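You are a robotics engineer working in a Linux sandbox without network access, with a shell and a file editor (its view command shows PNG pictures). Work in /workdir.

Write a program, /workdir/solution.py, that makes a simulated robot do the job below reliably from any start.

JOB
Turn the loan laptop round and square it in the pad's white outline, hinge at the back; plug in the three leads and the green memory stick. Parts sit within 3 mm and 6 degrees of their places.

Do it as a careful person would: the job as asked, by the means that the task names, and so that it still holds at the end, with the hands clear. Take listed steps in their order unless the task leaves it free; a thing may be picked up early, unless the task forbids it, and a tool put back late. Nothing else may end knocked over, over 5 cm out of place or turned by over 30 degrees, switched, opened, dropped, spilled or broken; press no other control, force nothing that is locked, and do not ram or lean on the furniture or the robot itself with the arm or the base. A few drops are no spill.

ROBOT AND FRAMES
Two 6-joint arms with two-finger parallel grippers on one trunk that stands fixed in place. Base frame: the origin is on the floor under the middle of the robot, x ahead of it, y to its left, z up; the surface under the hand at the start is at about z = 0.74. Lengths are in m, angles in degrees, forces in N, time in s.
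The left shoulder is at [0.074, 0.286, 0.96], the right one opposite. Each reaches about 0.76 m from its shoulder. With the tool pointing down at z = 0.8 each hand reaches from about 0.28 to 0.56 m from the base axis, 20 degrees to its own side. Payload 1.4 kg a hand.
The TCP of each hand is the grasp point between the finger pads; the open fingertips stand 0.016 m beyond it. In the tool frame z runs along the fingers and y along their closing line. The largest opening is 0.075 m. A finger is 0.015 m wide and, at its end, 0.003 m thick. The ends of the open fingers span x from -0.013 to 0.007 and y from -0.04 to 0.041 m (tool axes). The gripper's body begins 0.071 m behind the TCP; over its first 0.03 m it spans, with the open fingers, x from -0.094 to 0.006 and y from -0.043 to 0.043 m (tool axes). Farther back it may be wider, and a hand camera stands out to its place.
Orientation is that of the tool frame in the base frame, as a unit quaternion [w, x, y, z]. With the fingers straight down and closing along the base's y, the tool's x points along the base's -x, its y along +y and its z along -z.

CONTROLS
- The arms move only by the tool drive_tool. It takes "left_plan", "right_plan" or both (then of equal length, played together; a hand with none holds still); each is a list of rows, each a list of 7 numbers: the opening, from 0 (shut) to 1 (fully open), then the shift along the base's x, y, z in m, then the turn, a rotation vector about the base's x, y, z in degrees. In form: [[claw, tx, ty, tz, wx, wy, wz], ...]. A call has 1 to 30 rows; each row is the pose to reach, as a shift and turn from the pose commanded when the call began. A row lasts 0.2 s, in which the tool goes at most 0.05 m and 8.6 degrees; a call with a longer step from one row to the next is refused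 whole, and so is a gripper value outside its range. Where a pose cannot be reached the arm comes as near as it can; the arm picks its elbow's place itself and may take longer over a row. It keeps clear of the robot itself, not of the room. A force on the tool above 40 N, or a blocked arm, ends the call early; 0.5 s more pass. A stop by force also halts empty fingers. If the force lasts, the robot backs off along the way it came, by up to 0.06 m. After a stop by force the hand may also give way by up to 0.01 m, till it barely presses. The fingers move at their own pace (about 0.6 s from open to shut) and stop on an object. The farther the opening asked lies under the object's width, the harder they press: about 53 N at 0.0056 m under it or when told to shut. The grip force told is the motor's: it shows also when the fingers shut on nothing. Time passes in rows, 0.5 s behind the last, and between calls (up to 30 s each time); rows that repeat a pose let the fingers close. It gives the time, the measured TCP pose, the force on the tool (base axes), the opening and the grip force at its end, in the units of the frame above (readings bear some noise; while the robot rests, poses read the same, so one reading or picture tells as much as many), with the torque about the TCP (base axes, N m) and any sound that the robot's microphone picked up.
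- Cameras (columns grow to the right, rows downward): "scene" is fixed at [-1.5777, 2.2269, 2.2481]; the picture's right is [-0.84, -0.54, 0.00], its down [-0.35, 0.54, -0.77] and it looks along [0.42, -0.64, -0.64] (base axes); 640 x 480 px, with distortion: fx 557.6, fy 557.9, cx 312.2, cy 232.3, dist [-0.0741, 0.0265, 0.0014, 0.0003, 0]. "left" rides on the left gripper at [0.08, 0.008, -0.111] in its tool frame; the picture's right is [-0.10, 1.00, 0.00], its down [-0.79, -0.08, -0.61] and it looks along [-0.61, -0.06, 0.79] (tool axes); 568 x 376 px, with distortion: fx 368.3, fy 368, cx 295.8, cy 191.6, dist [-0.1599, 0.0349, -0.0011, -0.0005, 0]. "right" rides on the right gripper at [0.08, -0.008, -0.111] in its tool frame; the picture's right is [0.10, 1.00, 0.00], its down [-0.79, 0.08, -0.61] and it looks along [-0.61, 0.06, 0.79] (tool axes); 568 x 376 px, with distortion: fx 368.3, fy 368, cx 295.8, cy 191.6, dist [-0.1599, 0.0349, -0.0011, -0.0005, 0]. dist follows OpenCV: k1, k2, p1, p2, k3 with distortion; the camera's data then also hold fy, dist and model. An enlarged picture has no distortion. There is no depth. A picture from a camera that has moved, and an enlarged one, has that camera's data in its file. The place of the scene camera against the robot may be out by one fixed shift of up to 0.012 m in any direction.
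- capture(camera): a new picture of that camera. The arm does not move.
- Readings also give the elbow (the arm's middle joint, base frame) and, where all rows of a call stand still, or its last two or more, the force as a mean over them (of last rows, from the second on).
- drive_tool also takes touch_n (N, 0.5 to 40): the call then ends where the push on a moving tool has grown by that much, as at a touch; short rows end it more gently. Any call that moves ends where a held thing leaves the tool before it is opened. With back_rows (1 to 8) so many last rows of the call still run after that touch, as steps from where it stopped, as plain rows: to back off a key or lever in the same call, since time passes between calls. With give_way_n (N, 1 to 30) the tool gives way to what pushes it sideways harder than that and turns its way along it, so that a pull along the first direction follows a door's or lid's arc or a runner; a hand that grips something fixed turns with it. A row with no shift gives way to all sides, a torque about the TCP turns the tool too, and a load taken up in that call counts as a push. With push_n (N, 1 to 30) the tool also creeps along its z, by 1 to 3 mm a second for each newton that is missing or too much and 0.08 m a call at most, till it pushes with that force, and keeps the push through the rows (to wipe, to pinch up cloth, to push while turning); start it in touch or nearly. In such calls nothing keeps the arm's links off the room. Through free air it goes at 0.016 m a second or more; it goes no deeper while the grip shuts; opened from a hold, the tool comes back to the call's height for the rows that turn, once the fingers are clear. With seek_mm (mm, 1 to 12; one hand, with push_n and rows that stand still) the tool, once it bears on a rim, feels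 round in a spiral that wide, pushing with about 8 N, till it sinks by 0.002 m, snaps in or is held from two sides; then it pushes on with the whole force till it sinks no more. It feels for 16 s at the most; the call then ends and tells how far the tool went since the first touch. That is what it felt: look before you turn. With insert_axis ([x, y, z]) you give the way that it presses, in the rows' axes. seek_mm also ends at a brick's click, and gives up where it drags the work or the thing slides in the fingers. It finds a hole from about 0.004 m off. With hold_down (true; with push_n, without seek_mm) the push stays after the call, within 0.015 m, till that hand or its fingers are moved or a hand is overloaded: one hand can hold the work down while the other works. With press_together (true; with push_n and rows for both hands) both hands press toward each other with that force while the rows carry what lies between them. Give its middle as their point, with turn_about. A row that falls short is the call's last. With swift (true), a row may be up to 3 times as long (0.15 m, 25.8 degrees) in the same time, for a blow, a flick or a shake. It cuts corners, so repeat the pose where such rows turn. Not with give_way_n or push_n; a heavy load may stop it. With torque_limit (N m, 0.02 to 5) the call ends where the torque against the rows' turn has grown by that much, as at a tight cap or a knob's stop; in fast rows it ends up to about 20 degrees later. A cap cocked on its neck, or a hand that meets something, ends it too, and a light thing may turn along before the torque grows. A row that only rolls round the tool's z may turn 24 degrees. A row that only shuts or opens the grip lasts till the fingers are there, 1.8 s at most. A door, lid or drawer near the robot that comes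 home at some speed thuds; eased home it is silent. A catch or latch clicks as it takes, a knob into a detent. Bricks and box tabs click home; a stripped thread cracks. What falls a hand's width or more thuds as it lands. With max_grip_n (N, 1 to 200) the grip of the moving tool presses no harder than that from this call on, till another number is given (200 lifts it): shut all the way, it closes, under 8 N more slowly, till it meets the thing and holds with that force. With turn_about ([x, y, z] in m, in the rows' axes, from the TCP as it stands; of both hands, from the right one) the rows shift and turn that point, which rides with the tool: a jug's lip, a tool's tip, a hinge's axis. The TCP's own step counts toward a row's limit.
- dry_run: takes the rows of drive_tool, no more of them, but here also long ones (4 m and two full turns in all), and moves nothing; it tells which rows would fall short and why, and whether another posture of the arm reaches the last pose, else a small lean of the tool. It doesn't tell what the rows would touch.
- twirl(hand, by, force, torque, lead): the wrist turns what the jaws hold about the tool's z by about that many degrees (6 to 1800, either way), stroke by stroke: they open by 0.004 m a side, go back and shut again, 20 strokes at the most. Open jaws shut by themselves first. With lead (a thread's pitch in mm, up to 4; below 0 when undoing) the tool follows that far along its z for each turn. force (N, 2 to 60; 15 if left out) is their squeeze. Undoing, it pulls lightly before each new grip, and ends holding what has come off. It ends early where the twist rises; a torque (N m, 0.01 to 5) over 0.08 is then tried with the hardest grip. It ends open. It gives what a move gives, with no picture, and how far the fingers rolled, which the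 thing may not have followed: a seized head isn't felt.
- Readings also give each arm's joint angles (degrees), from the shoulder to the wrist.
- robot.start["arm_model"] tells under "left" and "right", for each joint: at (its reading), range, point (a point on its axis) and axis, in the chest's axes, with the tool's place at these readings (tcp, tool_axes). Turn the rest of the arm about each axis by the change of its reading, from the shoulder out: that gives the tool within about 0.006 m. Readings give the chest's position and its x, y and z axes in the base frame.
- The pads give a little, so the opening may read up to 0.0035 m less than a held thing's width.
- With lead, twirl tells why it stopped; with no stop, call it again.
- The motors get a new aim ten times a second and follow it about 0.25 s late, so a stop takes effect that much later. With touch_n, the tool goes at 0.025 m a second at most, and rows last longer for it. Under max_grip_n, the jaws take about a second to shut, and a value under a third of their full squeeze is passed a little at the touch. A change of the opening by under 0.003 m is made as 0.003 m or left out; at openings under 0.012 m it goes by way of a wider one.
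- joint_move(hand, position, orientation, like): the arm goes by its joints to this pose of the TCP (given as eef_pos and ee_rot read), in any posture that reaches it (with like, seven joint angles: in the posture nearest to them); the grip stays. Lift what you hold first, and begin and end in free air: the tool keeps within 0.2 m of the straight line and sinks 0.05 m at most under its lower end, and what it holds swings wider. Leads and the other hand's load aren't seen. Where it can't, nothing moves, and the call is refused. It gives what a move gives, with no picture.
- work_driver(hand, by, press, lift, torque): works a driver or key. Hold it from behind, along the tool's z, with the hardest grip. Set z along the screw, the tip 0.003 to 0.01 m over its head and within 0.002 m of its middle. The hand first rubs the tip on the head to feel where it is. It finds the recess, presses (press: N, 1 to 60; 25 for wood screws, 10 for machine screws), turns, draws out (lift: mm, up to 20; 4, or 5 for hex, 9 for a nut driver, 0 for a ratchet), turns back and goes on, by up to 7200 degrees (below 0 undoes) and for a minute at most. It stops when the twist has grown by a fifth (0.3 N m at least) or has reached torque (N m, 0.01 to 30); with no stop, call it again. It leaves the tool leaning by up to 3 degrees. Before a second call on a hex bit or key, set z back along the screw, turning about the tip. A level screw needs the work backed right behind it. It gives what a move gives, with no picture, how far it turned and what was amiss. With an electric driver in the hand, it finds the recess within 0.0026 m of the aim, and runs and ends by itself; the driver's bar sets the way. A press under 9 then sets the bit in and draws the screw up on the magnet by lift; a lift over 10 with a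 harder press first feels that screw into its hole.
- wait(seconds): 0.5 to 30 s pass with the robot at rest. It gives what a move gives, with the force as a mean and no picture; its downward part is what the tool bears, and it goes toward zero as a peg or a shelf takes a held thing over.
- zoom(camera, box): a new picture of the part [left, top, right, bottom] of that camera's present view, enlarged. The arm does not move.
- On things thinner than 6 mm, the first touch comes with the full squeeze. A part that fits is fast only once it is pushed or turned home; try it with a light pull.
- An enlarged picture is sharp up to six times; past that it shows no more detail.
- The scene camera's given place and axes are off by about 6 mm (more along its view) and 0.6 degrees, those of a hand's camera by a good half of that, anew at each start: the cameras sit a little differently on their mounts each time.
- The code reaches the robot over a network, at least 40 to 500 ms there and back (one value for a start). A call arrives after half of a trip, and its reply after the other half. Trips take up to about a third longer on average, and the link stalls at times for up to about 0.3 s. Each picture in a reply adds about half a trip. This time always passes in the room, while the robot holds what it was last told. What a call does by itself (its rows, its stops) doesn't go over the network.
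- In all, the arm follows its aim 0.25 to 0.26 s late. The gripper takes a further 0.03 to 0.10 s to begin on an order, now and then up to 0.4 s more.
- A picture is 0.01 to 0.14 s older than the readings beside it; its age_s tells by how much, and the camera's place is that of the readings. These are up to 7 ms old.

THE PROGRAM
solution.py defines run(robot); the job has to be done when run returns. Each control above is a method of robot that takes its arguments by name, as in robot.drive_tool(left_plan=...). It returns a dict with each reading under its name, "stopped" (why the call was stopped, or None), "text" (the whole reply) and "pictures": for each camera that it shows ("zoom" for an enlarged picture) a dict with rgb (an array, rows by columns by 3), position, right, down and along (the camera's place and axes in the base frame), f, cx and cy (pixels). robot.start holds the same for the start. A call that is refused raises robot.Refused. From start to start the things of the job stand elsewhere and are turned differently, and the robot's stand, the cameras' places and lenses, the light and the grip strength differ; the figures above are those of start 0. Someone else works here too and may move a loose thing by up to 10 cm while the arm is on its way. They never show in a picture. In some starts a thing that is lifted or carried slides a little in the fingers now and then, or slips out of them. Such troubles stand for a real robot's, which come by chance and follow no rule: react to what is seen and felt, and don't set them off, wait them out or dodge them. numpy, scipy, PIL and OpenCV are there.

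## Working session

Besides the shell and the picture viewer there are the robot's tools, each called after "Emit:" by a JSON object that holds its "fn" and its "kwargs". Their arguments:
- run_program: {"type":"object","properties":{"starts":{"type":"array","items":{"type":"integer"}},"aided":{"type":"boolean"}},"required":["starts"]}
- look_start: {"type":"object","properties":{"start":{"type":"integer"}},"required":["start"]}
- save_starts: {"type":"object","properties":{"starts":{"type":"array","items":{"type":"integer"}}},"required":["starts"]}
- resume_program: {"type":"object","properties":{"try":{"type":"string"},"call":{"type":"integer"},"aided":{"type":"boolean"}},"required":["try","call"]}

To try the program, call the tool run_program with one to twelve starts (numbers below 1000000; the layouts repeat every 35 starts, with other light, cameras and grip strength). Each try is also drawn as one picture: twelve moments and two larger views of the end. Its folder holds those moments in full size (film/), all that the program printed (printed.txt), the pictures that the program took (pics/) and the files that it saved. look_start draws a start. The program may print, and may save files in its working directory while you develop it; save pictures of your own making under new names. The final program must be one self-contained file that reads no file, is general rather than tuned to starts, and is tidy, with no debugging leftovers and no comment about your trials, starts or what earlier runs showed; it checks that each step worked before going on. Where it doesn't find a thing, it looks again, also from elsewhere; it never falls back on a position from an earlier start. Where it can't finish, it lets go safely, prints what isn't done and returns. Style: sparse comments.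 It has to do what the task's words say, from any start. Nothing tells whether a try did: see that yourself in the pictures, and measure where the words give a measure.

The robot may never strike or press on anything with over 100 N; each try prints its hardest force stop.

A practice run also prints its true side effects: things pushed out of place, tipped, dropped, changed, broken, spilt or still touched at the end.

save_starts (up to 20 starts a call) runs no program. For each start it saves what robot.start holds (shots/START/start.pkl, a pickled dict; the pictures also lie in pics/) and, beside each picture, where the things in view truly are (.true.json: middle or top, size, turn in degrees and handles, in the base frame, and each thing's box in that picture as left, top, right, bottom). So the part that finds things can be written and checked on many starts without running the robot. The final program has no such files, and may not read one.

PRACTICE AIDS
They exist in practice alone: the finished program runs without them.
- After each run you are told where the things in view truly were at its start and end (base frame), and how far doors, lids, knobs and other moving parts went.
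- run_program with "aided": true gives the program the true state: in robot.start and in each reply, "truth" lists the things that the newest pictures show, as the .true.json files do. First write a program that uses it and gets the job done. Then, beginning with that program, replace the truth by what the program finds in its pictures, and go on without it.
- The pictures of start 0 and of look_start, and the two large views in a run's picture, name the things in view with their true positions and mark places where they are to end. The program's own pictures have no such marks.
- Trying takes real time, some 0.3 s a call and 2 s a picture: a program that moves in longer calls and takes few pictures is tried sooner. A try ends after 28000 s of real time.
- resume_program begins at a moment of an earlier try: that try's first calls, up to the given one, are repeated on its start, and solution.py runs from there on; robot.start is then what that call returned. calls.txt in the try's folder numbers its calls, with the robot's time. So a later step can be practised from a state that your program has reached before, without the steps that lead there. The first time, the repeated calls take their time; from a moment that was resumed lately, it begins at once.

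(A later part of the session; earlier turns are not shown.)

```bash
cd /workdir; wc -l src/*; cat src/a_arm.py
```

```text
  243 src/a_arm.py
  377 src/b_view.py
  174 src/b_wparts.py
  196 src/c_world.py
  151 src/d_look.py
  177 src/e_push.py
  392 src/f_plug.py
   61 src/z_main.py
 1771 total
"""Square the loan laptop in the pad's outline, then plug in its three leads and the memory stick.

Places are in the pad's frame (origin in the middle of the outline, x to the back) unless named otherwise.
"""
import copy
import itertools

import cv2
import numpy as np
from scipy.ndimage import gaussian_filter1d, map_coordinates
from scipy.spatial.transform import Rotation

DEG = np.pi / 180
EX, EY, EZ = np.eye(3)
DOWN = np.diag([-1.0, 1.0, -1.0])
norm = np.linalg.norm

OPENING = 0.075
FINGERTIP = np.array([0.005, 0, 0.016])
FINGER = np.array([[x, side * y, z] for side in (-1, 1) for x, y, z in (
    (0.001, 0.003, 0), (-0.006, 0.003, 0), (0.002, 0.007, -0.017), (-0.014, 0.007, -0.017))])
STIFFNESS = np.array([80.0, 80.0, 80.0, 10.0, 10.0, 10.0])
LAG = np.array([0.3, 0.7, 0.75, 0.6, 0.6, 0.55]) * DEG
SLACK = np.array([0.15, 0.17, 0.22, 0.3, 0.3, 0.3]) * DEG


class Trouble(Exception):
    """A step did not work."""


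def rmat(v):
    return Rotation.from_rotvec(v).as_matrix()


def rvec(R):
    return Rotation.from_matrix(R).as_rotvec()


def skew(a):
    return np.array([[0, -a[2], a[1]], [a[2], 0, -a[0]], [-a[1], a[0], 0]])


def about(axis, angle):
    K = skew(axis)
    return np.eye(3) + np.sin(angle) * K + (1 - np.cos(angle)) * K @ K


def rz(angle):
    return about(EZ, angle)


def wrap(angle):
    return (angle + np.pi) % (2 * np.pi) - np.pi


def unit(v):
    return v / (norm(v, axis=-1, keepdims=True) + 1e-12)


def compose(a, b):
    return a[0] + a[1] @ b[0], a[1] @ b[1]


def inverse(a):
    return -a[0] @ a[1], a[1].T


def camera_of(picture):
    return np.array(picture['position']), rmat(rvec(np.column_stack([picture[k] for k in ('right', 'down', 'along')])))


class Arm:
    """One soft arm, commanded joint by joint: q is where it reads, aim is what it was last told."""

    def __init__(self, robot, hand):
        self.robot, self.hand = robot, hand
        self.side = 1 if hand == 'left' else -1
        model, chest = robot.start['arm_model'][hand], np.array(robot.start['chest position'])
        self.used = [i for i, a in enumerate(model['axis']) if norm(a) > 0.5]
        self.zero = np.array(model['at'])[self.used] * DEG
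        self.limits = np.array(model['range'])[self.used] * DEG
        self.points = np.array(model['point'])[self.used] + chest
        self.axes = unit(np.array(model['axis'])[self.used])
        self.tcp = np.array(model['tcp']) + chest
        self.tool = rmat(rvec(np.array(model['tool_axes']).T))
        tcp, R, _, P = self.chain(np.array([0, 0, 90, 90, 90, 0]) * DEG)
        self.shoulder, self.upper, self.fore = P[1], P[2] - P[1], P[3] - P[2]
        self.drop = P[3, 2] - P[4, 2]
        self.wrist = (np.array([P[3, 0], P[3, 1], P[4, 2]]) - tcp) @ R
        self.read(robot.start)
        self.mount = self.mounting(robot.start['pictures'][hand])
        self.aim, self.claw, self.extra = self.q.copy(), min(1.0, self.gap / OPENING), np.zeros((2, 6))

    def chain(self, q):
        """Base-frame TCP, tool axes, Jacobian and joint places."""
        R, t, axes, points = np.eye(3), np.zeros(3), [], []
        for axis, point, angle in zip(self.axes, self.points, q - self.zero):
            axes.append(R @ axis)
            points.append(R @ point + t)
            turn = about(axis, angle)
            t, R = t + R @ (point - turn @ point), R @ turn
        tcp, axes, points = R @ self.tcp + t, np.array(axes), np.array(points)
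        return tcp, R @ self.tool, np.vstack([np.cross(axes, tcp - points).T, axes.T]), points

    def solve(self, p, R):
        """Joint angles for base-frame poses, and their least distance from a limit (below 0: out of reach)."""
        w = p + R @ self.wrist - self.points[0]
        heading = np.arctan2(w[..., 1], w[..., 0])
        out = np.stack([np.cos(heading), np.sin(heading), 0 * heading], -1)
        across = np.cross(EZ, out)
        z = R[..., 2]
        pitch = np.arctan2((z * out).sum(-1), z[..., 2]) % (2 * np.pi)
        r = norm(w[..., :2], axis=-1) - (self.shoulder - self.points[0])[0] - self.drop * np.sin(pitch)
        h = w[..., 2] + (self.points[0] - self.shoulder)[2] - self.drop * np.cos(pitch)
        a, b = norm(self.upper), norm(self.fore)
        cos = (r * r + h * h - a * a - b * b) / (2 * a * b)
        bend = np.arccos(np.clip(cos, -1, 1))
        lift = np.arctan2(r, h) - np.arctan2(b * np.sin(bend), a + b * np.cos(bend))
        elbow = bend + np.arctan2(self.fore[2], self.fore[0])
        hinge = np.cos(pitch)[..., None] * out - np.sin(pitch)[..., None] * EZ
        roll = np.arctan2((R[..., 1] * hinge).sum(-1), (R[..., 0] * hinge).sum(-1))
        lean = np.arcsin(np.clip((z * across).sum(-1), -1, 1))
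        q = np.stack([-self.side * heading, lift, elbow, pitch - lift - elbow,
                      np.pi / 2 + self.side * lean, self.side * roll], -1)
        margin = np.minimum(q - self.limits[:, 0], self.limits[:, 1] - q).min(-1)
        return q, np.minimum(margin, np.where(cos < 1, bend - 15 * DEG, -cos))

    def read(self, reply):
        self.q = np.array(reply[self.hand + '_joint angles'])[self.used] * DEG
        self.gap = reply[self.hand + '_finger_gap']
        self.refine(reply[self.hand + '_eef_pos'], Rotation.from_quat(np.roll(reply[self.hand + '_ee_rot'], -1)).as_matrix())

    def refine(self, told_tcp, told_axes):
        """Bring the joint angles into line with a reading of the tool's pose."""
        tcp, R, J, _ = self.chain(self.q)
        weight = np.repeat([1 / 1e-4, 1 / 1.2e-3], 3)
        error, J = np.r_[told_tcp - tcp, rvec(told_axes @ R.T)] * weight, J * weight[:, None]
        self.q = self.q + np.linalg.solve(J.T @ J + np.eye(6) / 7e-4 ** 2, J.T @ error)

    def mounting(self, picture):
        return compose(inverse(self.chain(self.q)[:2]), camera_of(picture))

    def catch_up(self, picture):
        """The soft joints may creep on after a move; the camera's place tells how far."""
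        if norm(self.mounting(picture)[0] - self.mount[0]) > 0.0005:
            self.refine(*compose(camera_of(picture), inverse(self.mount)))

    def rows(self, aims):
        p0, R0 = self.chain(self.aim)[:2]
        poses = [self.chain(aim)[:2] for aim in aims]
        return [[self.claw, *map(float, p - p0), *map(float, rvec(R @ R0.T) / DEG)] for p, R in poses]

    def ramp(self, goal, least=1, start=None, pace=1.0):
        start = self.aim if start is None else start
        p0, R0 = self.chain(start)[:2]
        p, R, J, _ = self.chain(goal)
        speed = np.maximum(np.abs(J @ (goal - start)), np.abs(self.chain(start)[2] @ (goal - start)))
        n = max(least, int(np.ceil(max(norm(speed[:3]) / 0.035, norm(speed[3:]) / (7 * DEG)) / pace)))
        return [start + (goal - start) * k / n for k in range(1, n + 1)]

    def load(self, force, q=None, point=FINGERTIP):
        """The lead that the aim needs for this point of the tool to press with this force."""
        _, R, J, _ = self.chain(self.q if q is None else q)
        return J.T @ np.r_[force, np.cross(R @ point, force)] / STIFFNESS

    def lag(self, q):
        """How far friction holds each joint back; the shoulder's grows with its load."""
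        return LAG + np.eye(6)[1] * 0.7 * DEG * max(np.sin(q[1]), 0)

    def lead(self, q, way):
        """How far the aim has to be ahead of joints that come to q this way."""
        return (0.92 * self.lag(q) + np.where(way > 0, *self.extra)) * np.clip(way / SLACK, -1, 1)

    def learn(self, q, way):
        """Adapt the lead to how far the joints stopped short of q."""
        short = np.clip(way / SLACK, -1, 1) * np.clip(q - self.q, -0.6 * DEG, 0.6 * DEG)
        self.extra = np.clip(self.extra + 0.6 * short * [way > 0, way < 0], -0.6 * LAG, DEG)

    def step(self, shift):
        """The joints' turn that shifts the tool by a little."""
        return np.linalg.solve(self.chain(self.q)[2], np.r_[shift, 0, 0, 0])


class Body:
    """Both arms, and the calls that move them."""

    def __init__(self, robot):
        self.robot = robot
        self.left, self.right = self.arms = [Arm(robot, hand) for hand in ('left', 'right')]
        self.reply, self.snapped = robot.start, False

    def take(self, reply):
        self.reply = reply
        self.snapped |= 'snap' in reply.get('heard', '')
        for arm in self.arms:
            arm.read(reply)

    def anchor(self, arm, q):
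        """Go to q by an absolute move, after which the aim is known."""
        p, R = arm.chain(q)[:2]
        like = np.zeros(7)
        like[arm.used] = q / DEG
        turn = np.roll(Rotation.from_matrix(R).as_quat(), 1)
        self.take(self.robot.joint_move(hand=arm.hand, position=p.tolist(), orientation=turn.tolist(),
                                        like=like.tolist()))
        arm.aim = q.copy()

    def play(self, plans, hold=0, **options):
        """Play lists of aims for one arm or both."""
        length = max(map(len, plans.values())) + hold
        plans = {arm: aims + aims[-1:] * (length - len(aims)) for arm, aims in plans.items()}
        for k in range(0, length, 30):
            self.take(self.robot.drive_tool(**{arm.hand + '_plan': arm.rows(aims[k:k + 30])
                                               for arm, aims in plans.items()}, **options))
            for arm, aims in plans.items():
                arm.aim = aims[k:k + 30][-1].copy()
            why = self.reply['stopped'] or next((key for key in self.reply if 'out of reach' in key), None)
            if why:
                for arm in plans:
                    self.recover(arm)
                raise Trouble(f'a move ended early: {why}')

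    def recover(self, arm):
        """Make the aim known again after a move that was cut short."""
        for _ in range(5):
            try:
                return self.anchor(arm, np.clip(arm.q, arm.limits[:, 0] + 0.5 * DEG, arm.limits[:, 1] - 0.5 * DEG))
            except self.robot.Refused:
                self.take(self.robot.drive_tool(**{arm.hand + '_plan': [[arm.claw, 0.01, 0, 0.015, 0, 0, 0]]}))

    def can_go(self, arm, *path):
        return 'every row is in reach' in self.robot.dry_run(**{arm.hand + '_plan': arm.rows(path)})

    def go(self, arm, *path, hold=2, pace=1.0):
        aims = [arm.aim]
        for q in path[:-1]:
            aims += arm.ramp(q, start=aims[-1], pace=pace)
        last = path[-1] + arm.lead(path[-1], path[-1] - (path[-2] if len(path) > 1 else arm.q))
        self.play({arm: aims[1:] + arm.ramp(last, start=aims[-1], pace=pace)}, hold)

    def grip(self, arm, width, hold=3):
        arm.claw = width / OPENING
        self.play({arm: [arm.aim]}, hold)
```

```bash
cd /workdir; cat src/c_world.py src/d_look.py
```

```text
class World:
    """A Kalman filter over the pad's place, the laptop's pose and the errors of both arms and their cameras."""

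    ORIGIN, YAW, LAPTOP = slice(0, 3), 3, slice(4, 7)
    PLAY = 0.13 * DEG

    def __init__(self, body):
        per_arm = np.r_[np.array([0.8, 0.8, 0.8, 2.2, 2.2, 2.8]) * DEG, [self.PLAY] * 6,
                        np.array([0.05, 0.05, 0.2, 0.2]) * DEG, [0.0028] * 3, [0.25 * DEG] * 3]
        self.P = np.diag(np.r_[0.15, 0.15, 0.002, 0.5 * DEG, 0.1, 0.1, 1.0, per_arm, per_arm] ** 2)
        self.x = np.zeros(len(self.P))
        self.x[self.ORIGIN] = 0.4, 0.15, 0.74 - TABLE  # only where the search for the pad begins
        self.at = {body.left: 7, body.right: 7 + len(per_arm)}
        for at in self.at.values():
            self.x[at + 12:at + 16] = np.array([0.03, 0.03, 0.3, 0.3]) * DEG
        self.seen_at = {arm: arm.q.copy() for arm in body.arms}
        self.found, self.parts, self.sighted = False, make_parts(), set()

    @property
    def laptop(self):
        return np.r_[self.x[4:6], wrap(self.x[6])]

    @staticmethod
    def sag(arm, q):
        """How each flex term turns the joints under the arm's own weight."""
        tcp, R, J, P = arm.chain(q)
        masses = ((P[1] + P[2]) / 2, 10), ((P[2] + P[3]) / 2, 8), ((P[3] + P[4]) / 2, 4), (tcp + R @ [0.03, 0, -0.11], 9)
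        torque = [sum(weight * np.cross(EZ, p - P[j]) @ J[3:, j] for p, weight in masses[j - 1:]) for j in range(1, 5)]
        return np.vstack([np.zeros(4), np.diag(torque), np.zeros(4)])

    def offsets(self, arm, q):
        x = self.x[self.at[arm]:]
        return x[:6] + x[6:12] + self.sag(arm, q) @ x[12:16]

    def to_pad(self, p):
        return (p - self.x[self.ORIGIN]) @ rz(self.x[self.YAW])

    def to_base(self, p):
        return p @ rz(self.x[self.YAW]).T + self.x[self.ORIGIN]

    def tool(self, arm, q=None):
        """Where the tool truly is when the joints read q."""
        q = arm.q if q is None else q
        p, R = arm.chain(q + self.offsets(arm, q))[:2]
        return self.to_pad(p), rz(-self.x[self.YAW]) @ R

    def tip(self, arm, q=None):
        p, R = self.tool(arm, q)
        return p + R @ FINGERTIP

    def joints(self, arm, p, R):
        """The readings that put the tool at this pose, and their margin to the limits."""
        q, margin = arm.solve(self.to_base(p), rz(self.x[self.YAW]) @ R)
        q = q - self.offsets(arm, q)
        return q, min(margin, (q - arm.limits[:, 0]).min(), (arm.limits[:, 1] - q).min())

    def reach(self, arm, tip, R):
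        """The readings that put the fingertips at this place."""
        q, margin = self.joints(arm, tip - R @ FINGERTIP, R)
        if margin < -3 * DEG:
            raise Trouble(f"a place is out of the {arm.hand} hand's reach")
        return np.clip(q, arm.limits[:, 0] + DEG, arm.limits[:, 1] - DEG)

    def place_camera(self, view):
        """Set the view's pose from the state; gives how camera and laptop depend on the state."""
        arm, at = view.arm, self.at[view.arm]
        tcp, R, J, _ = arm.chain(view.q + self.offsets(arm, view.q))
        lever, back = R @ (view.mount + self.x[at + 16:at + 19]), rz(-self.x[self.YAW])
        view.p, view.R = self.to_pad(tcp + lever), back @ R @ rmat(self.x[at + 19:at + 22]) @ view.mount_axes
        view.laptop = self.laptop
        J = np.vstack([back @ (J[:3] - skew(lever) @ J[3:]), back @ J[3:]])
        H = np.zeros((9, len(self.x)))
        H[:3, :3], H[:6, 3], H[6:, self.LAPTOP] = -back, np.r_[np.cross(view.p, EZ), -EZ], np.eye(3)
        H[:6, at:at + 16] = np.hstack([J, J, J @ self.sag(arm, view.q)])
        H[:3, at + 16:at + 19] = H[3:6, at + 19:at + 22] = back @ R
        return H

    def moved(self, arm):
        """Let the joints' play drift with the way that they have gone since the last picture."""
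        keep = 0.97 * np.exp(-norm(arm.q - self.seen_at[arm]) / (25 * DEG))
        i = np.arange(6, 12) + self.at[arm]
        self.x[i] *= keep
        self.P[i] *= keep
        self.P[:, i] *= keep
        self.P[i, i] += (1 - keep ** 2) * self.PLAY ** 2
        self.seen_at[arm] = arm.q.copy()

    def expect_laptop(self, pose, spread):
        """Take the laptop to be at this pose, give or take so many metres."""
        self.x[self.LAPTOP] = pose
        self.P[self.LAPTOP] = self.P[:, self.LAPTOP] = 0
        self.P[self.LAPTOP, self.LAPTOP] = np.diag([1, 1, 40]) * spread ** 2

    def update(self, misses, sigma):
        """Take in a measurement whose misses should be nought, unless it is far off; tells whether it was taken."""
        def at(x):
            self.x = x
            return np.atleast_1d(misses())

        x = self.x
        r, J = linearise(at, x)
        weight = np.linalg.inv(J @ self.P @ J.T + sigma ** 2 * np.eye(len(r)))
        gain = self.P @ J.T @ weight * (r @ weight @ r < 25)
        self.x, self.P = x - gain @ r, self.P - gain @ J @ self.P
        return gain.any()

    def sight_fingers(self, view):
        """Learn from the fingertips' place in the picture how the camera sits on the hand."""
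        pixel, at = fingertip_pixel(view), self.at[view.arm] + 16
        seen = lambda x: view.pixels((FINGERTIP - view.mount - x[:3]) @ rmat(x[3:6]) @ view.mount_axes)
        if pixel is not None and self.update(lambda: seen(self.x[at:]) - pixel, 0.3):
            self.sighted.add(view.arm)

    def align(self, view, start, with_laptop=True):
        """Fit camera and laptop to the picture's edges; gives the new state and how well it fits."""
        H = self.place_camera(view)
        S = H @ self.P @ H.T + 1e-10 * np.eye(9)
        prior, p0, R0, pose0, x = np.linalg.inv(S), view.p, view.R, self.laptop, np.r_[start, 0, 0, 0]
        info, ports = None, list(view.ports.items()) * with_laptop
        for reach in (14, 14, 10, 6, 4, 3):
            view.p, view.R = p0 + x[:3], rmat(x[3:6]) @ R0
            P, hit, normal, found, kind, group = match_marks(view, pose0 + x[6:], reach)
            for (part, pixel), axis in itertools.product(ports, np.eye(2)):
                P, hit, normal, found, kind, group = (np.append(column, [row], 0) for column, row in zip(
                    (P, hit, normal, found, kind, group), (part.port, pixel, axis, True, PORT, 4)))
            wanted = with_laptop | (kind <= LINE)
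            found &= wanted & (np.bincount(group[found], minlength=5) >= [5, 5, 5, 5, 0])[group]

            def misses(y):
                W = np.where(kind[:, None] > LINE, from_laptop(pose0 + y[6:], P), P)
                return ((view.pixels((W - p0 - y[:3]) @ rmat(y[3:6]) @ R0) - hit) * normal).sum(1)

            for _ in range(3):
                r, J = linearise(misses, x)
                scale = reach / 3.5
                slack = 0 if info is None or reach < 6 else 4 * (J @ np.linalg.inv(info) * J).sum(1)
                w = WEIGHT[kind] * found / (1 + r ** 2 / (scale ** 2 + slack)) ** 2 / min(scale, 1.4) ** 2
                info = J.T @ (J * w[:, None]) + prior
                x = x - np.linalg.solve(info, J.T @ (w * r) + prior @ x)
        good, after, gain = found & (np.abs(r) < 1.6), np.linalg.inv(info), self.P @ H.T @ prior
        hits, due = (np.bincount(group[part], minlength=5) * [1, 1, 1, 1, 8] for part in (good, good | wanted & (kind != FOOT)))
        sound = x @ prior @ x < 70 and (hits + (10 if hits[4] else 4) > 0.6 * due).all() and hits.sum() > 0.7 * due.sum()
        return dict(x=self.x + gain @ x, P=self.P - gain @ (S - after) @ gain.T, sound=sound, pad=hits[:2].sum(),
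                    laptop=hits[2:].sum(), score=2 * hits.sum() - due.sum(), both=hits[2:4].min() >= 6 or hits[4] > 16)

    def spread(self):
        """How unsure the laptop's corners are, in metres."""
        return np.sqrt(np.diag(self.P)[self.LAPTOP] @ [1, 1, 0.03])

    def observe(self, view, other):
        """Take in a picture. Its 'placed' tells whether the pad was made out, its 'sound' whether the laptop was too."""
        self.moved(view.arm)
        if view.arm not in self.sighted:
            self.sight_fingers(view)
        H = self.place_camera(view)
        tcp, R, _, P = other.chain(other.q)
        for a, b, radius in ((P[2], P[3], 0.05), (P[3], tcp - 0.09 * R[:, 2], 0.07), (tcp - 0.06 * R[:, 2], tcp, 0.04),
                             (tcp + R @ [0.08, 0, -0.11], tcp + R @ [-0.06, 0, -0.09], 0.05)):
            view.cover(self.to_pad(a), self.to_pad(b), radius)
        view.boxes = [part.box(part.pose or part.seat(self.laptop)) for part in self.parts if part.pose or part.home]
        pixels = {part: part.port_pixel(view) for part in self.parts if self.found}
        view.ports = {part: pixel for part, pixel in pixels.items() if pixel is not None}
        starts = [np.zeros(6)]
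        if (H @ self.P @ H.T)[3:6, 3:6].trace() > (1.2 * DEG) ** 2:
            starts += pad_guesses(view, 0.03 if self.found else 0.2, 2.5 * DEG)
        self.P[self.LAPTOP, self.LAPTOP] += np.diag([1, 1, 40]) * 0.0003 ** 2
        fit = self.found and self.track(view, starts, True) or self.search(view, starts)
        view.sound = bool(fit)
        fit = fit or self.found and self.track(view, starts, False)
        view.placed = bool(fit)
        if fit:
            self.x, self.P, self.found = fit['x'], (fit['P'] + fit['P'].T) / 2, True
        self.place_camera(view)

    def track(self, view, starts, with_laptop):
        fit = max((self.align(view, start, with_laptop) for start in starts), key=lambda fit: fit['score'])
        return fit['sound'] and fit['pad'] + fit['laptop'] > (20 if len(starts) == 1 else 70) and fit

    def search(self, view, starts):
        """Look for the laptop anywhere on the pad; once it has been found, it is known which way round it lies."""
        x, P, fits = self.x.copy(), self.P.copy(), []
        for start in starts:
            self.place_camera(view)
            view.p, view.R = view.p + start[:3], rmat(start[3:]) @ view.R
            for pose in [x[self.LAPTOP]] * self.found + laptop_guesses(view):
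                for turn in (np.pi * np.round((x[6] - pose[2]) / np.pi),) if self.found else (0, np.pi):
                    self.expect_laptop(pose + [0, 0, turn], 0.015 if self.found else 0.02)
                    fits.append(self.align(view, start))
        self.x, self.P = x, P
        fits.sort(key=lambda fit: -fit['score'])
        if not (fits and fits[0]['sound'] and fits[0]['both'] and fits[0]['pad'] > 30 and fits[0]['laptop'] > 35):
            return None
        rivals = [fit['score'] for fit in fits if abs(wrap(fit['x'][6] - fits[0]['x'][6])) > 0.5]
        return max(rivals, default=-np.inf) < fits[0]['score'] - 30 and fits[0]


def facing(heading, tilt=0.0, roll=0.0):
    """Tool axes: the camera looks toward heading, the fingers lean that way by tilt and to its left by roll."""
    return rz(heading) @ about(EX, roll) @ about(EY, -tilt) @ DOWN


class Eyes:
    """Takes pictures and keeps the world up to date with them."""

    REST = np.array([0.24, 0.44, 0.93])
    FIRST_LOOKS = ((0.27, 0.2, 1.0), (0.27, 0.08, 0.97), (0.27, 0.33, 0.98), (0.33, 0.2, 0.97), (0.3, 0.44, 0.97))
    RIGHT_LOOKS = ((0.28, -0.03, 0.93), (0.33, -0.1, 0.92), (0.24, 0.03, 0.91), (0.25, -0.12, 0.95))

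    def __init__(self, body, world):
        self.body, self.world = body, world
        self.last = {arm: View(body.robot.start['pictures'][arm.hand], arm) for arm in body.arms}

    def other(self, arm):
        return self.body.right if arm is self.body.left else self.body.left

    def resting(self, arm):
        return arm.solve(self.REST * [1, arm.side, 1], DOWN)[0]

    def capture(self, arm):
        picture = self.body.robot.capture(camera=arm.hand)['pictures'][arm.hand]
        arm.catch_up(picture)
        return View(picture, arm)

    def look(self, arm):
        view = self.last[arm] = self.capture(arm)
        self.world.observe(view, self.other(arm))
        return view

    def sight_fingers(self, arm):
        """Show the camera its own fingertips against bare desk."""
        for dx, dy in itertools.product((0, 0.05), (0, -0.06, 0.05)):
            if arm not in self.world.sighted:
                self.body.go(arm, arm.solve((self.REST + [dx, dy, 0]) * [1, arm.side, 1], DOWN)[0])
                self.world.sight_fingers(self.capture(arm))

    def close_up(self, view, P, half_width):
        """An enlarged picture round the point P."""
        (h, w), uv = view.lum.shape, view.project(P)
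        half = np.clip(half_width * view.f[0] / ((P - view.p) @ view.R[:, 2]), w / 12, w / 4) * np.array([1, h / w])
        middle = np.clip(uv, half, [w, h] - half)
        box = [int(round(u)) for u in np.r_[middle - half, middle + half]]
        picture = self.body.robot.zoom(camera=view.arm.hand, box=box)['pictures']['zoom']
        view.arm.catch_up(picture)
        zoom = View(picture, view.arm, view)
        self.world.place_camera(zoom)
        return zoom

    def look_over(self, P, worth):
        """Look with the right hand from where it sees most of these points; gives the view and which it shows well."""
        body, world, arm = self.body, self.world, self.body.right
        plan, rated = copy.copy(self.last[arm]), []
        clear = cv2.erode(1 - finger_mask(arm.hand, 0, plan.free.shape).astype(np.uint8), disk(45), borderValue=0) > 0
        shown = lambda view: view.inside(clear, view.project(P)) & (norm(P - view.p, axis=1) < 1.4 * view.p[2])
        middle = worth ** 4 @ P / (worth ** 4).sum()
        for dx, dy, tilt, turn in itertools.product(np.arange(-0.15, 0.1, 0.06), np.arange(-0.12, 0.13, 0.06),
                                                    (-28, -12, 4), (-0.5, 0, 0.5)):
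            p = np.r_[middle[:2] + [dx, dy], 0.16]
            way = world.to_base(p) - arm.points[0]
            R = facing(np.arctan2(way[1], way[0]) + turn, tilt * DEG)
            q, margin = world.joints(arm, p, R)
            if margin > 8 * DEG and world.to_base(p)[0] > 0.22 and p[0] < 0.15 and p[1] < -0.1:
                plan.p, plan.R = p + R @ plan.mount, R @ plan.mount_axes
                rated.append((worth @ shown(plan) / worth.sum() - 0.02 * norm(q - arm.q), q))
        for _, q in sorted(rated, key=lambda item: -item[0])[:30]:
            if body.can_go(arm, q):
                self.travel(arm, q)
                body.grip(arm, 0, hold=1)
                body.anchor(arm, q)
                view = self.look(arm)
                return view, shown(view)
        raise Trouble('the right hand found no place to look from')

    def viewpoints(self, arm):
        """Joint angles from which this hand would see the laptop, best first."""
        world, pose, found = self.world, self.world.laptop, []
        view = copy.copy(self.last[arm])
        view.free = ~finger_mask(arm.hand, arm.claw, view.free.shape)
        away = world.tool(self.other(arm))[0]
        for dx, dy, z, turn, tilt in itertools.product((-0.2, -0.13, -0.06), np.arange(-0.4, 0.41, 0.1),
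                                                       (0.16, 0.22), (-0.3, 0.3), (0, -0.35)):
            p = np.array([pose[0] + dx, pose[1] + dy, z])
            R = facing(np.arctan2(-dy, 0.04 - dx) + turn, tilt)
            q, margin = world.joints(arm, p, R)
            base = world.to_base(p)
            if margin < 5 * DEG or base[0] < 0.22 or arm.side * base[1] < -0.12 or norm((p - away)[:2]) < 0.3:
                continue
            view.p, view.R = p + R @ view.mount, R @ view.mount_axes
            worth = np.ones(4)
            for kind, group, _, W, _, _ in marks_in_view(view, pose):
                weight = (0.2 if kind == FOOT else 1) * (0.35 / norm(W - view.p, axis=1)) ** 2
                worth += np.bincount(group, np.minimum(weight, 1.5), 4)
            found.append((np.array([0.7, 0.7, 1, 1]) @ (1 / worth) + 0.01 * norm(q - arm.q), q))
        return [q for _, q in sorted(found, key=lambda item: item[0])]

    def travel(self, arm, *path, floor=0.06):
        """Go through path, rising first if the fingertips are below floor."""
        p, R = self.world.tool(arm)
        rise = floor - self.world.tip(arm)[2]
        first = [self.world.joints(arm, p + rise * EZ, R)[0]] if rise > 0.005 else []
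        self.body.go(arm, *first, *path)

    def rest(self, arm):
        if norm(arm.q - self.resting(arm)) > 10 * DEG:
            self.travel(arm, self.resting(arm))

    def begin(self):
        """Bring both hands to known places and find the pad and the laptop."""
        body, world = self.body, self.world
        for arm in (body.right, body.left):
            body.anchor(arm, self.resting(arm))
            arm.claw = 0.0
        body.play({arm: [arm.aim] for arm in body.arms}, hold=3)
        self.sight_fingers(body.right)
        for heading, p in itertools.product((0, 25 * DEG, -25 * DEG), np.array(self.FIRST_LOOKS)):
            body.go(body.left, body.left.solve(p, facing(heading))[0])
            if self.look(body.left).sound:
                break
        else:
            raise Trouble('the pad and the laptop were not found')
        self.rest(body.left)
        corner = world.to_base(np.r_[-OUTLINE, 0])
        for p in np.array(self.RIGHT_LOOKS):
            p[1] += min(corner[1], 0.0)
            body.go(body.right, body.right.solve(p, facing(np.arctan2(corner[1] + 0.06 - p[1], corner[0] + 0.12 - p[0])))[0])
            if self.look(body.right).placed:
                return
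        raise Trouble('the right hand could not find the pad')

    def survey(self, arm, spread=0.002):
        """Look from as many places as it takes to be this sure of the laptop."""
        tried = []
        for _ in range(6):
            fresh = [q for q in self.viewpoints(arm) if all(norm(q - old) > 30 * DEG for old in tried)]
            if not fresh:
                break
            tried.append(fresh[0])
            self.travel(arm, fresh[0])
            self.body.anchor(arm, fresh[0])
            if self.look(arm).sound:
                if self.world.spread() < spread:
                    return
                spread *= 1.5
            elif len(tried) > 1:
                self.world.expect_laptop(self.world.laptop, 0.015)
        raise Trouble('the laptop could not be seen well enough')
```

```bash
cd /workdir; cat src/e_push.py src/z_main.py
```

```text
def slide(pose, twist, length):
    """The laptop's pose after a push of this length; the twist is in its own frame."""
    turn = twist[..., 2] * length
    way, angle = length * np.sinc(turn / (2 * np.pi)), pose[..., 2] + turn / 2
    cos, sin = np.cos(angle) * way, np.sin(angle) * way
    return pose + np.stack([cos * twist[..., 0] - sin * twist[..., 1], sin * twist[..., 0] + cos * twist[..., 1], turn], -1)


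def carried(pose, P):
    """Points of the laptop, seen from above, for many poses at once."""
    cos, sin = np.cos(pose[..., 2]), np.sin(pose[..., 2])
    return pose[..., :2] + np.stack([cos * P[..., 0] - sin * P[..., 1], sin * P[..., 0] + cos * P[..., 1]], -1)


def misfit(pose):
    return norm(pose[..., :2], axis=-1) + 0.2 * np.abs(wrap(pose[..., 2]))


class Pusher:
    """Moves the laptop by pushing at its sides with shut fingers."""

    GYRATION, FRICTION, HEIGHT, STAND_OFF = 0.155, 5.5, 0.0065, 0.016
    TILTS = (0.13, 0.2, 0.35, 0.47, 0.53, 0.585, 0.635), (-15, -3, 0, 11, 21, 32, 42)

    def __init__(self, eyes):
        self.eyes, self.body, self.world = eyes, eyes.body, eyes.world
        rows = []
        for axis, sign, share, slant in itertools.product((0, 1), (-1, 1), np.linspace(-1, 1, 9), (0, -0.2, 0.2)):
            out = sign * np.eye(3)[axis]
            contact = out * HALF[axis] + np.eye(3)[1 - axis] * share * (HALF[1 - axis] - 0.028)
            force = rz(slant) @ -out
            spin = np.cross(contact, force)[2] / self.GYRATION ** 2
            speed = -(force + spin * np.cross(EZ, contact)) @ out
            rows.append((contact, out, force * self.FRICTION / np.hypot(1, spin * self.GYRATION),
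                         np.r_[force[:2], spin] / speed, np.full(3, abs(slant))))
        self.contact, self.out, self.force, self.twist, slants = np.array(rows).transpose(1, 0, 2)
        self.slanted, self.effort = slants[:, 0] > 0, 1.15

    def strain(self, arm, tip):
        """How far the arm has to stretch to these places; infinite where the hand may not go."""
        base = tip + self.world.x[:2]
        r = norm(base - arm.points[0, :2], axis=-1)
        clear = (base[..., 0] > 0.185) & (arm.side * base[..., 1] > -0.15) & (tip[..., 0] < 0.2) & (tip[..., 1] > -0.235)
        return np.where(clear & (r > self.TILTS[0][0]) & (r < self.TILTS[0][-1]), r, np.inf)

    def plan(self, pose, barred, depth=4, width=40):
        """The first stroke (arm, contact, length) of the best series that a beam search finds."""
        poses, costs, firsts, best = pose[None], np.zeros(1), None, (np.inf, None)
        fee = min(0.07 * misfit(pose), 0.012)
        plugged = np.any([part.home & (norm((self.contact - part.port)[:, :2], axis=1) < 0.02) for part in self.world.parts], 0)
        for _ in range(depth):
            lengths = np.minimum(misfit(poses), 0.13)[:, None, None] * np.array([0.15, 0.3, 0.45, 0.6, 0.8, 1.0, 1.2])
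            start = poses[:, None, None]
            end, half = (slide(start, self.twist[:, None], lengths * share) for share in (1, 0.5))
            tips = carried(start, (self.contact + self.STAND_OFF * self.out)[:, None]), carried(end, self.contact[:, None])
            strains = np.array([np.maximum(*(self.strain(arm, tip) for tip in tips)) for arm in self.body.arms])
            strains[:, :, plugged] = np.inf
            if firsts is None:
                for arm, contact in barred:
                    strains[self.body.arms.index(arm), :, norm(self.contact - contact, axis=1) < 0.01] = np.inf
            cost = costs[:, None, None] + fee + lengths * (0.15 + 0.06 * self.slanted[:, None] + 0.3 * np.maximum(
                strains.min(0).clip(0, 1) - 0.55, 0)) + 3 * (self.trespass(half) + self.trespass(end))
            cost[np.isinf(strains.min(0))] = np.inf
            total = (cost + misfit(end)).ravel()
            order = np.argsort(total)[:8 * width]
            cells = np.round(end.reshape(-1, 3)[order] * [1, 1, 0.2] / min(0.12 * misfit(pose), 0.02))
            order = order[np.sort(np.unique(cells, axis=0, return_index=True)[1])][:width]
            order = order[np.isfinite(total[order])]
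            if not len(order):
                break
            n, k, m = np.unravel_index(order, cost.shape)
            firsts = ([firsts[i] for i in n] if firsts else
                      [(self.body.arms[strains[:, 0, i, j].argmin()], i, lengths[0, 0, j]) for i, j in zip(k, m)])
            poses, costs = end[n, k, m], cost[n, k, m]
            best = min(best, (total[order[0]], firsts[0]), key=lambda item: item[0])
        if best[1] is None:
            raise Trouble('no side of the laptop is in reach')
        return best[1]

    @staticmethod
    def trespass(pose):
        """How far the laptop would stand toward the leaflet, the plugs or the table's edges."""
        cos, sin = np.abs(np.cos(pose[..., 2])), np.abs(np.sin(pose[..., 2]))
        x, y, a, b = pose[..., 0], pose[..., 1], HALF[0] * cos + HALF[1] * sin, HALF[0] * sin + HALF[1] * cos
        return sum(np.maximum(over, 0) for over in (x + a - 0.235, -0.215 - y + b, -0.225 - x + a, y + b - 0.44))

    def hand_at(self, arm, tip):
        """Tool axes for working at this place: in the arm's own plane, leaning out as far as it needs."""
        way = self.world.to_base(tip)[:2] - arm.points[0, :2]
        return facing(np.arctan2(way[1], way[0]), np.interp(norm(way), *self.TILTS) * DEG)

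    def touching(self, arm, k, pose, gap=0.0, rise=0.0):
        """Joint angles with the fingers at contact k of a laptop at this pose, and the force for sliding it."""
        contact, out = from_laptop(pose, self.contact[k]), rz(pose[2]) @ self.out[k]
        R = self.hand_at(arm, contact + self.STAND_OFF * out)
        flank = (FINGER @ R.T @ -out).max()
        tip = contact + (gap + flank) * out + (self.HEIGHT + rise) * EZ
        force = rz(pose[2]) @ self.force[k] - 0.6 * norm(self.force[k]) * max(R[:, 2] @ out, 0) * EZ
        return self.world.reach(arm, tip, R), force

    def stroke(self, arm, k, length):
        """Carry out one push; tells whether the hand could go there."""
        body, world, pose = self.body, self.world, self.world.laptop
        along = lambda s, **offsets: self.touching(arm, k, slide(pose, self.twist[k], s), **offsets)
        try:
            above, beside = (along(0, gap=self.STAND_OFF - 0.004, rise=rise)[0] for rise in (0.045, 0))
            end = along(length + 0.005)[0]
        except Trouble:
            return False
        self.eyes.rest(self.eyes.other(arm))
        if not body.can_go(arm, above, beside, end):
            return False
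        arm.claw = 0.0
        self.eyes.travel(arm, above, (above + beside) / 2, beside)
        if world.tip(arm)[2] > LID - 0.006:
            return True
        q, force = along(0, gap=-0.002)
        body.play({arm: arm.ramp(q + arm.lead(q, q - arm.q) + arm.load(0.35 * force), 3)}, hold=2)
        if length > 0.02 or misfit(slide(pose, self.twist[k], length)) > 0.06:
            length = self.sweep(arm, k, pose, length - 0.003)
        else:
            length = self.nudge(arm, k, pose, force, length)
        clear = [along(length, gap=gap, rise=rise)[0] for gap, rise in ((0.012, 0.002), (0.016, 0.02), (0.016, 0.05))]
        body.go(arm, *clear, hold=0)
        world.expect_laptop(slide(pose, self.twist[k], length), 0.001 + 0.12 * length)
        return True

    def sweep(self, arm, k, pose, length):
        """Slide the laptop along in one move, and learn what force that takes; gives how far it went."""
        steps = np.r_[np.linspace(0, length, 3 + int(length / 0.01)), length + 0.008]
        path = [self.touching(arm, k, slide(pose, self.twist[k], s)) for s in steps]
        aims = [q + arm.load(self.effort * force, q) + arm.lead(q, ahead - q) for (q, force), (ahead, _) in zip(path, path[1:])]
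        self.body.play({arm: arm.ramp(aims[0], 2) + aims[1:]}, hold=1)
        end = slide(pose, self.twist[k], length)
        short = (self.world.tip(arm) - self.world.tip(arm, path[-2][0])) @ rz(end[2]) @ self.out[k]
        if self.world.tip(arm)[2] < LID - 0.008:
            self.effort = np.clip(self.effort + np.clip(12 * short, -0.1, 0.1), 0.9, 1.8)
        return length - np.clip(short, -0.02, 0.03)

    def nudge(self, arm, k, pose, force, length):
        """Tap the laptop along in steps that shrink toward the end; gives how far it went."""
        inward = rz(pose[2]) @ -self.out[k]
        way = rz(pose[2]) @ (self.twist[k] * [1, 1, 0] + self.twist[k, 2] * np.cross(EZ, self.contact[k]))
        rest, start, gone, strength = arm.aim, None, 0.0, 0.6 * self.effort
        for _ in range(45):
            aim = rest + arm.step(gone * way)
            self.body.play({arm: [aim + arm.load(strength * force), aim]}, hold=1, swift=True)
            start = self.world.tip(arm) if start is None else start
            step = (self.world.tip(arm) - start) @ inward - gone
            gone += step
            left = length - gone
            if left < max(0.0003, 0.4 * step):
                break
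            pace = 0.2 if left > 0.004 else 0.12
            strength += pace if step < 0.1 * left else pace / 3 if step < 0.3 * left else -0.2 if step > 0.8 * left else 0
            strength = min(strength, 2.4 * self.effort, 15 / norm(force))
        return gone

    def squared(self, within):
        pose = self.world.laptop
        return norm(pose[:2]) < within and abs(pose[2]) < within / 0.14

    def square(self):
        """Push until the laptop stands in the outline."""
        barred = []
        for _ in range(45):
            if self.squared(0.0012):
                return
            arm, k, length = self.plan(self.world.laptop, barred)
            if self.stroke(arm, k, length):
                barred = []
                self.eyes.survey(arm, max(0.001, 0.05 * misfit(self.world.laptop)))
            else:
                barred.append((arm, self.contact[k]))
        raise Trouble('the laptop would not settle in the outline')


class Job:
    """The steps in their order; after any trouble it frees the hands, looks again and goes on with what is left."""

    ROUNDS, TRIES = 20, 5

    def __init__(self, robot):
        self.body = Body(robot)
        self.world = World(self.body)
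        self.eyes = Eyes(self.body, self.world)
        self.pusher = Pusher(self.eyes)
        self.plugger = Plugger(self.pusher)
        self.begun, self.tries = False, {part: 0 for part in self.world.parts}

    def attempt(self, step):
        try:
            step()
            return True
        except (Trouble, self.body.robot.Refused) as trouble:
            print('Trouble:', trouble)
            return False

    def square(self, within):
        """Look where the laptop is, and square it if it stands farther off than this."""
        arm = self.body.right
        self.eyes.rest(self.body.left)
        self.eyes.survey(arm, max(0.001, 0.05 * misfit(self.world.laptop)))
        if not self.pusher.squared(within):
            self.pusher.square()

    def work(self):
        if not self.begun:
            self.eyes.begin()
            self.begun = True
            self.pusher.square()
        else:
            self.square(0.002)
        for part in self.world.parts:
            if not part.home and self.tries[part] < self.TRIES:
                self.tries[part] += 1
                self.plugger.plug(part)
        self.square(0.0016)
        self.plugger.inspect([part for part in self.world.parts if part.home])

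    def run(self):
        for _ in range(self.ROUNDS):
            if self.attempt(self.work):
                break
            self.attempt(self.plugger.free_hands)
        for arm in self.body.arms:
            self.attempt(lambda: self.eyes.rest(arm))
        if not (self.world.found and self.pusher.squared(0.003)):
            print('Not done: the laptop is not square in the outline.')
        for part in self.world.parts:
            if not part.home:
                print(f'Not done: the {part.name} is not plugged in.')


def run(robot):
    Job(robot).run()
```

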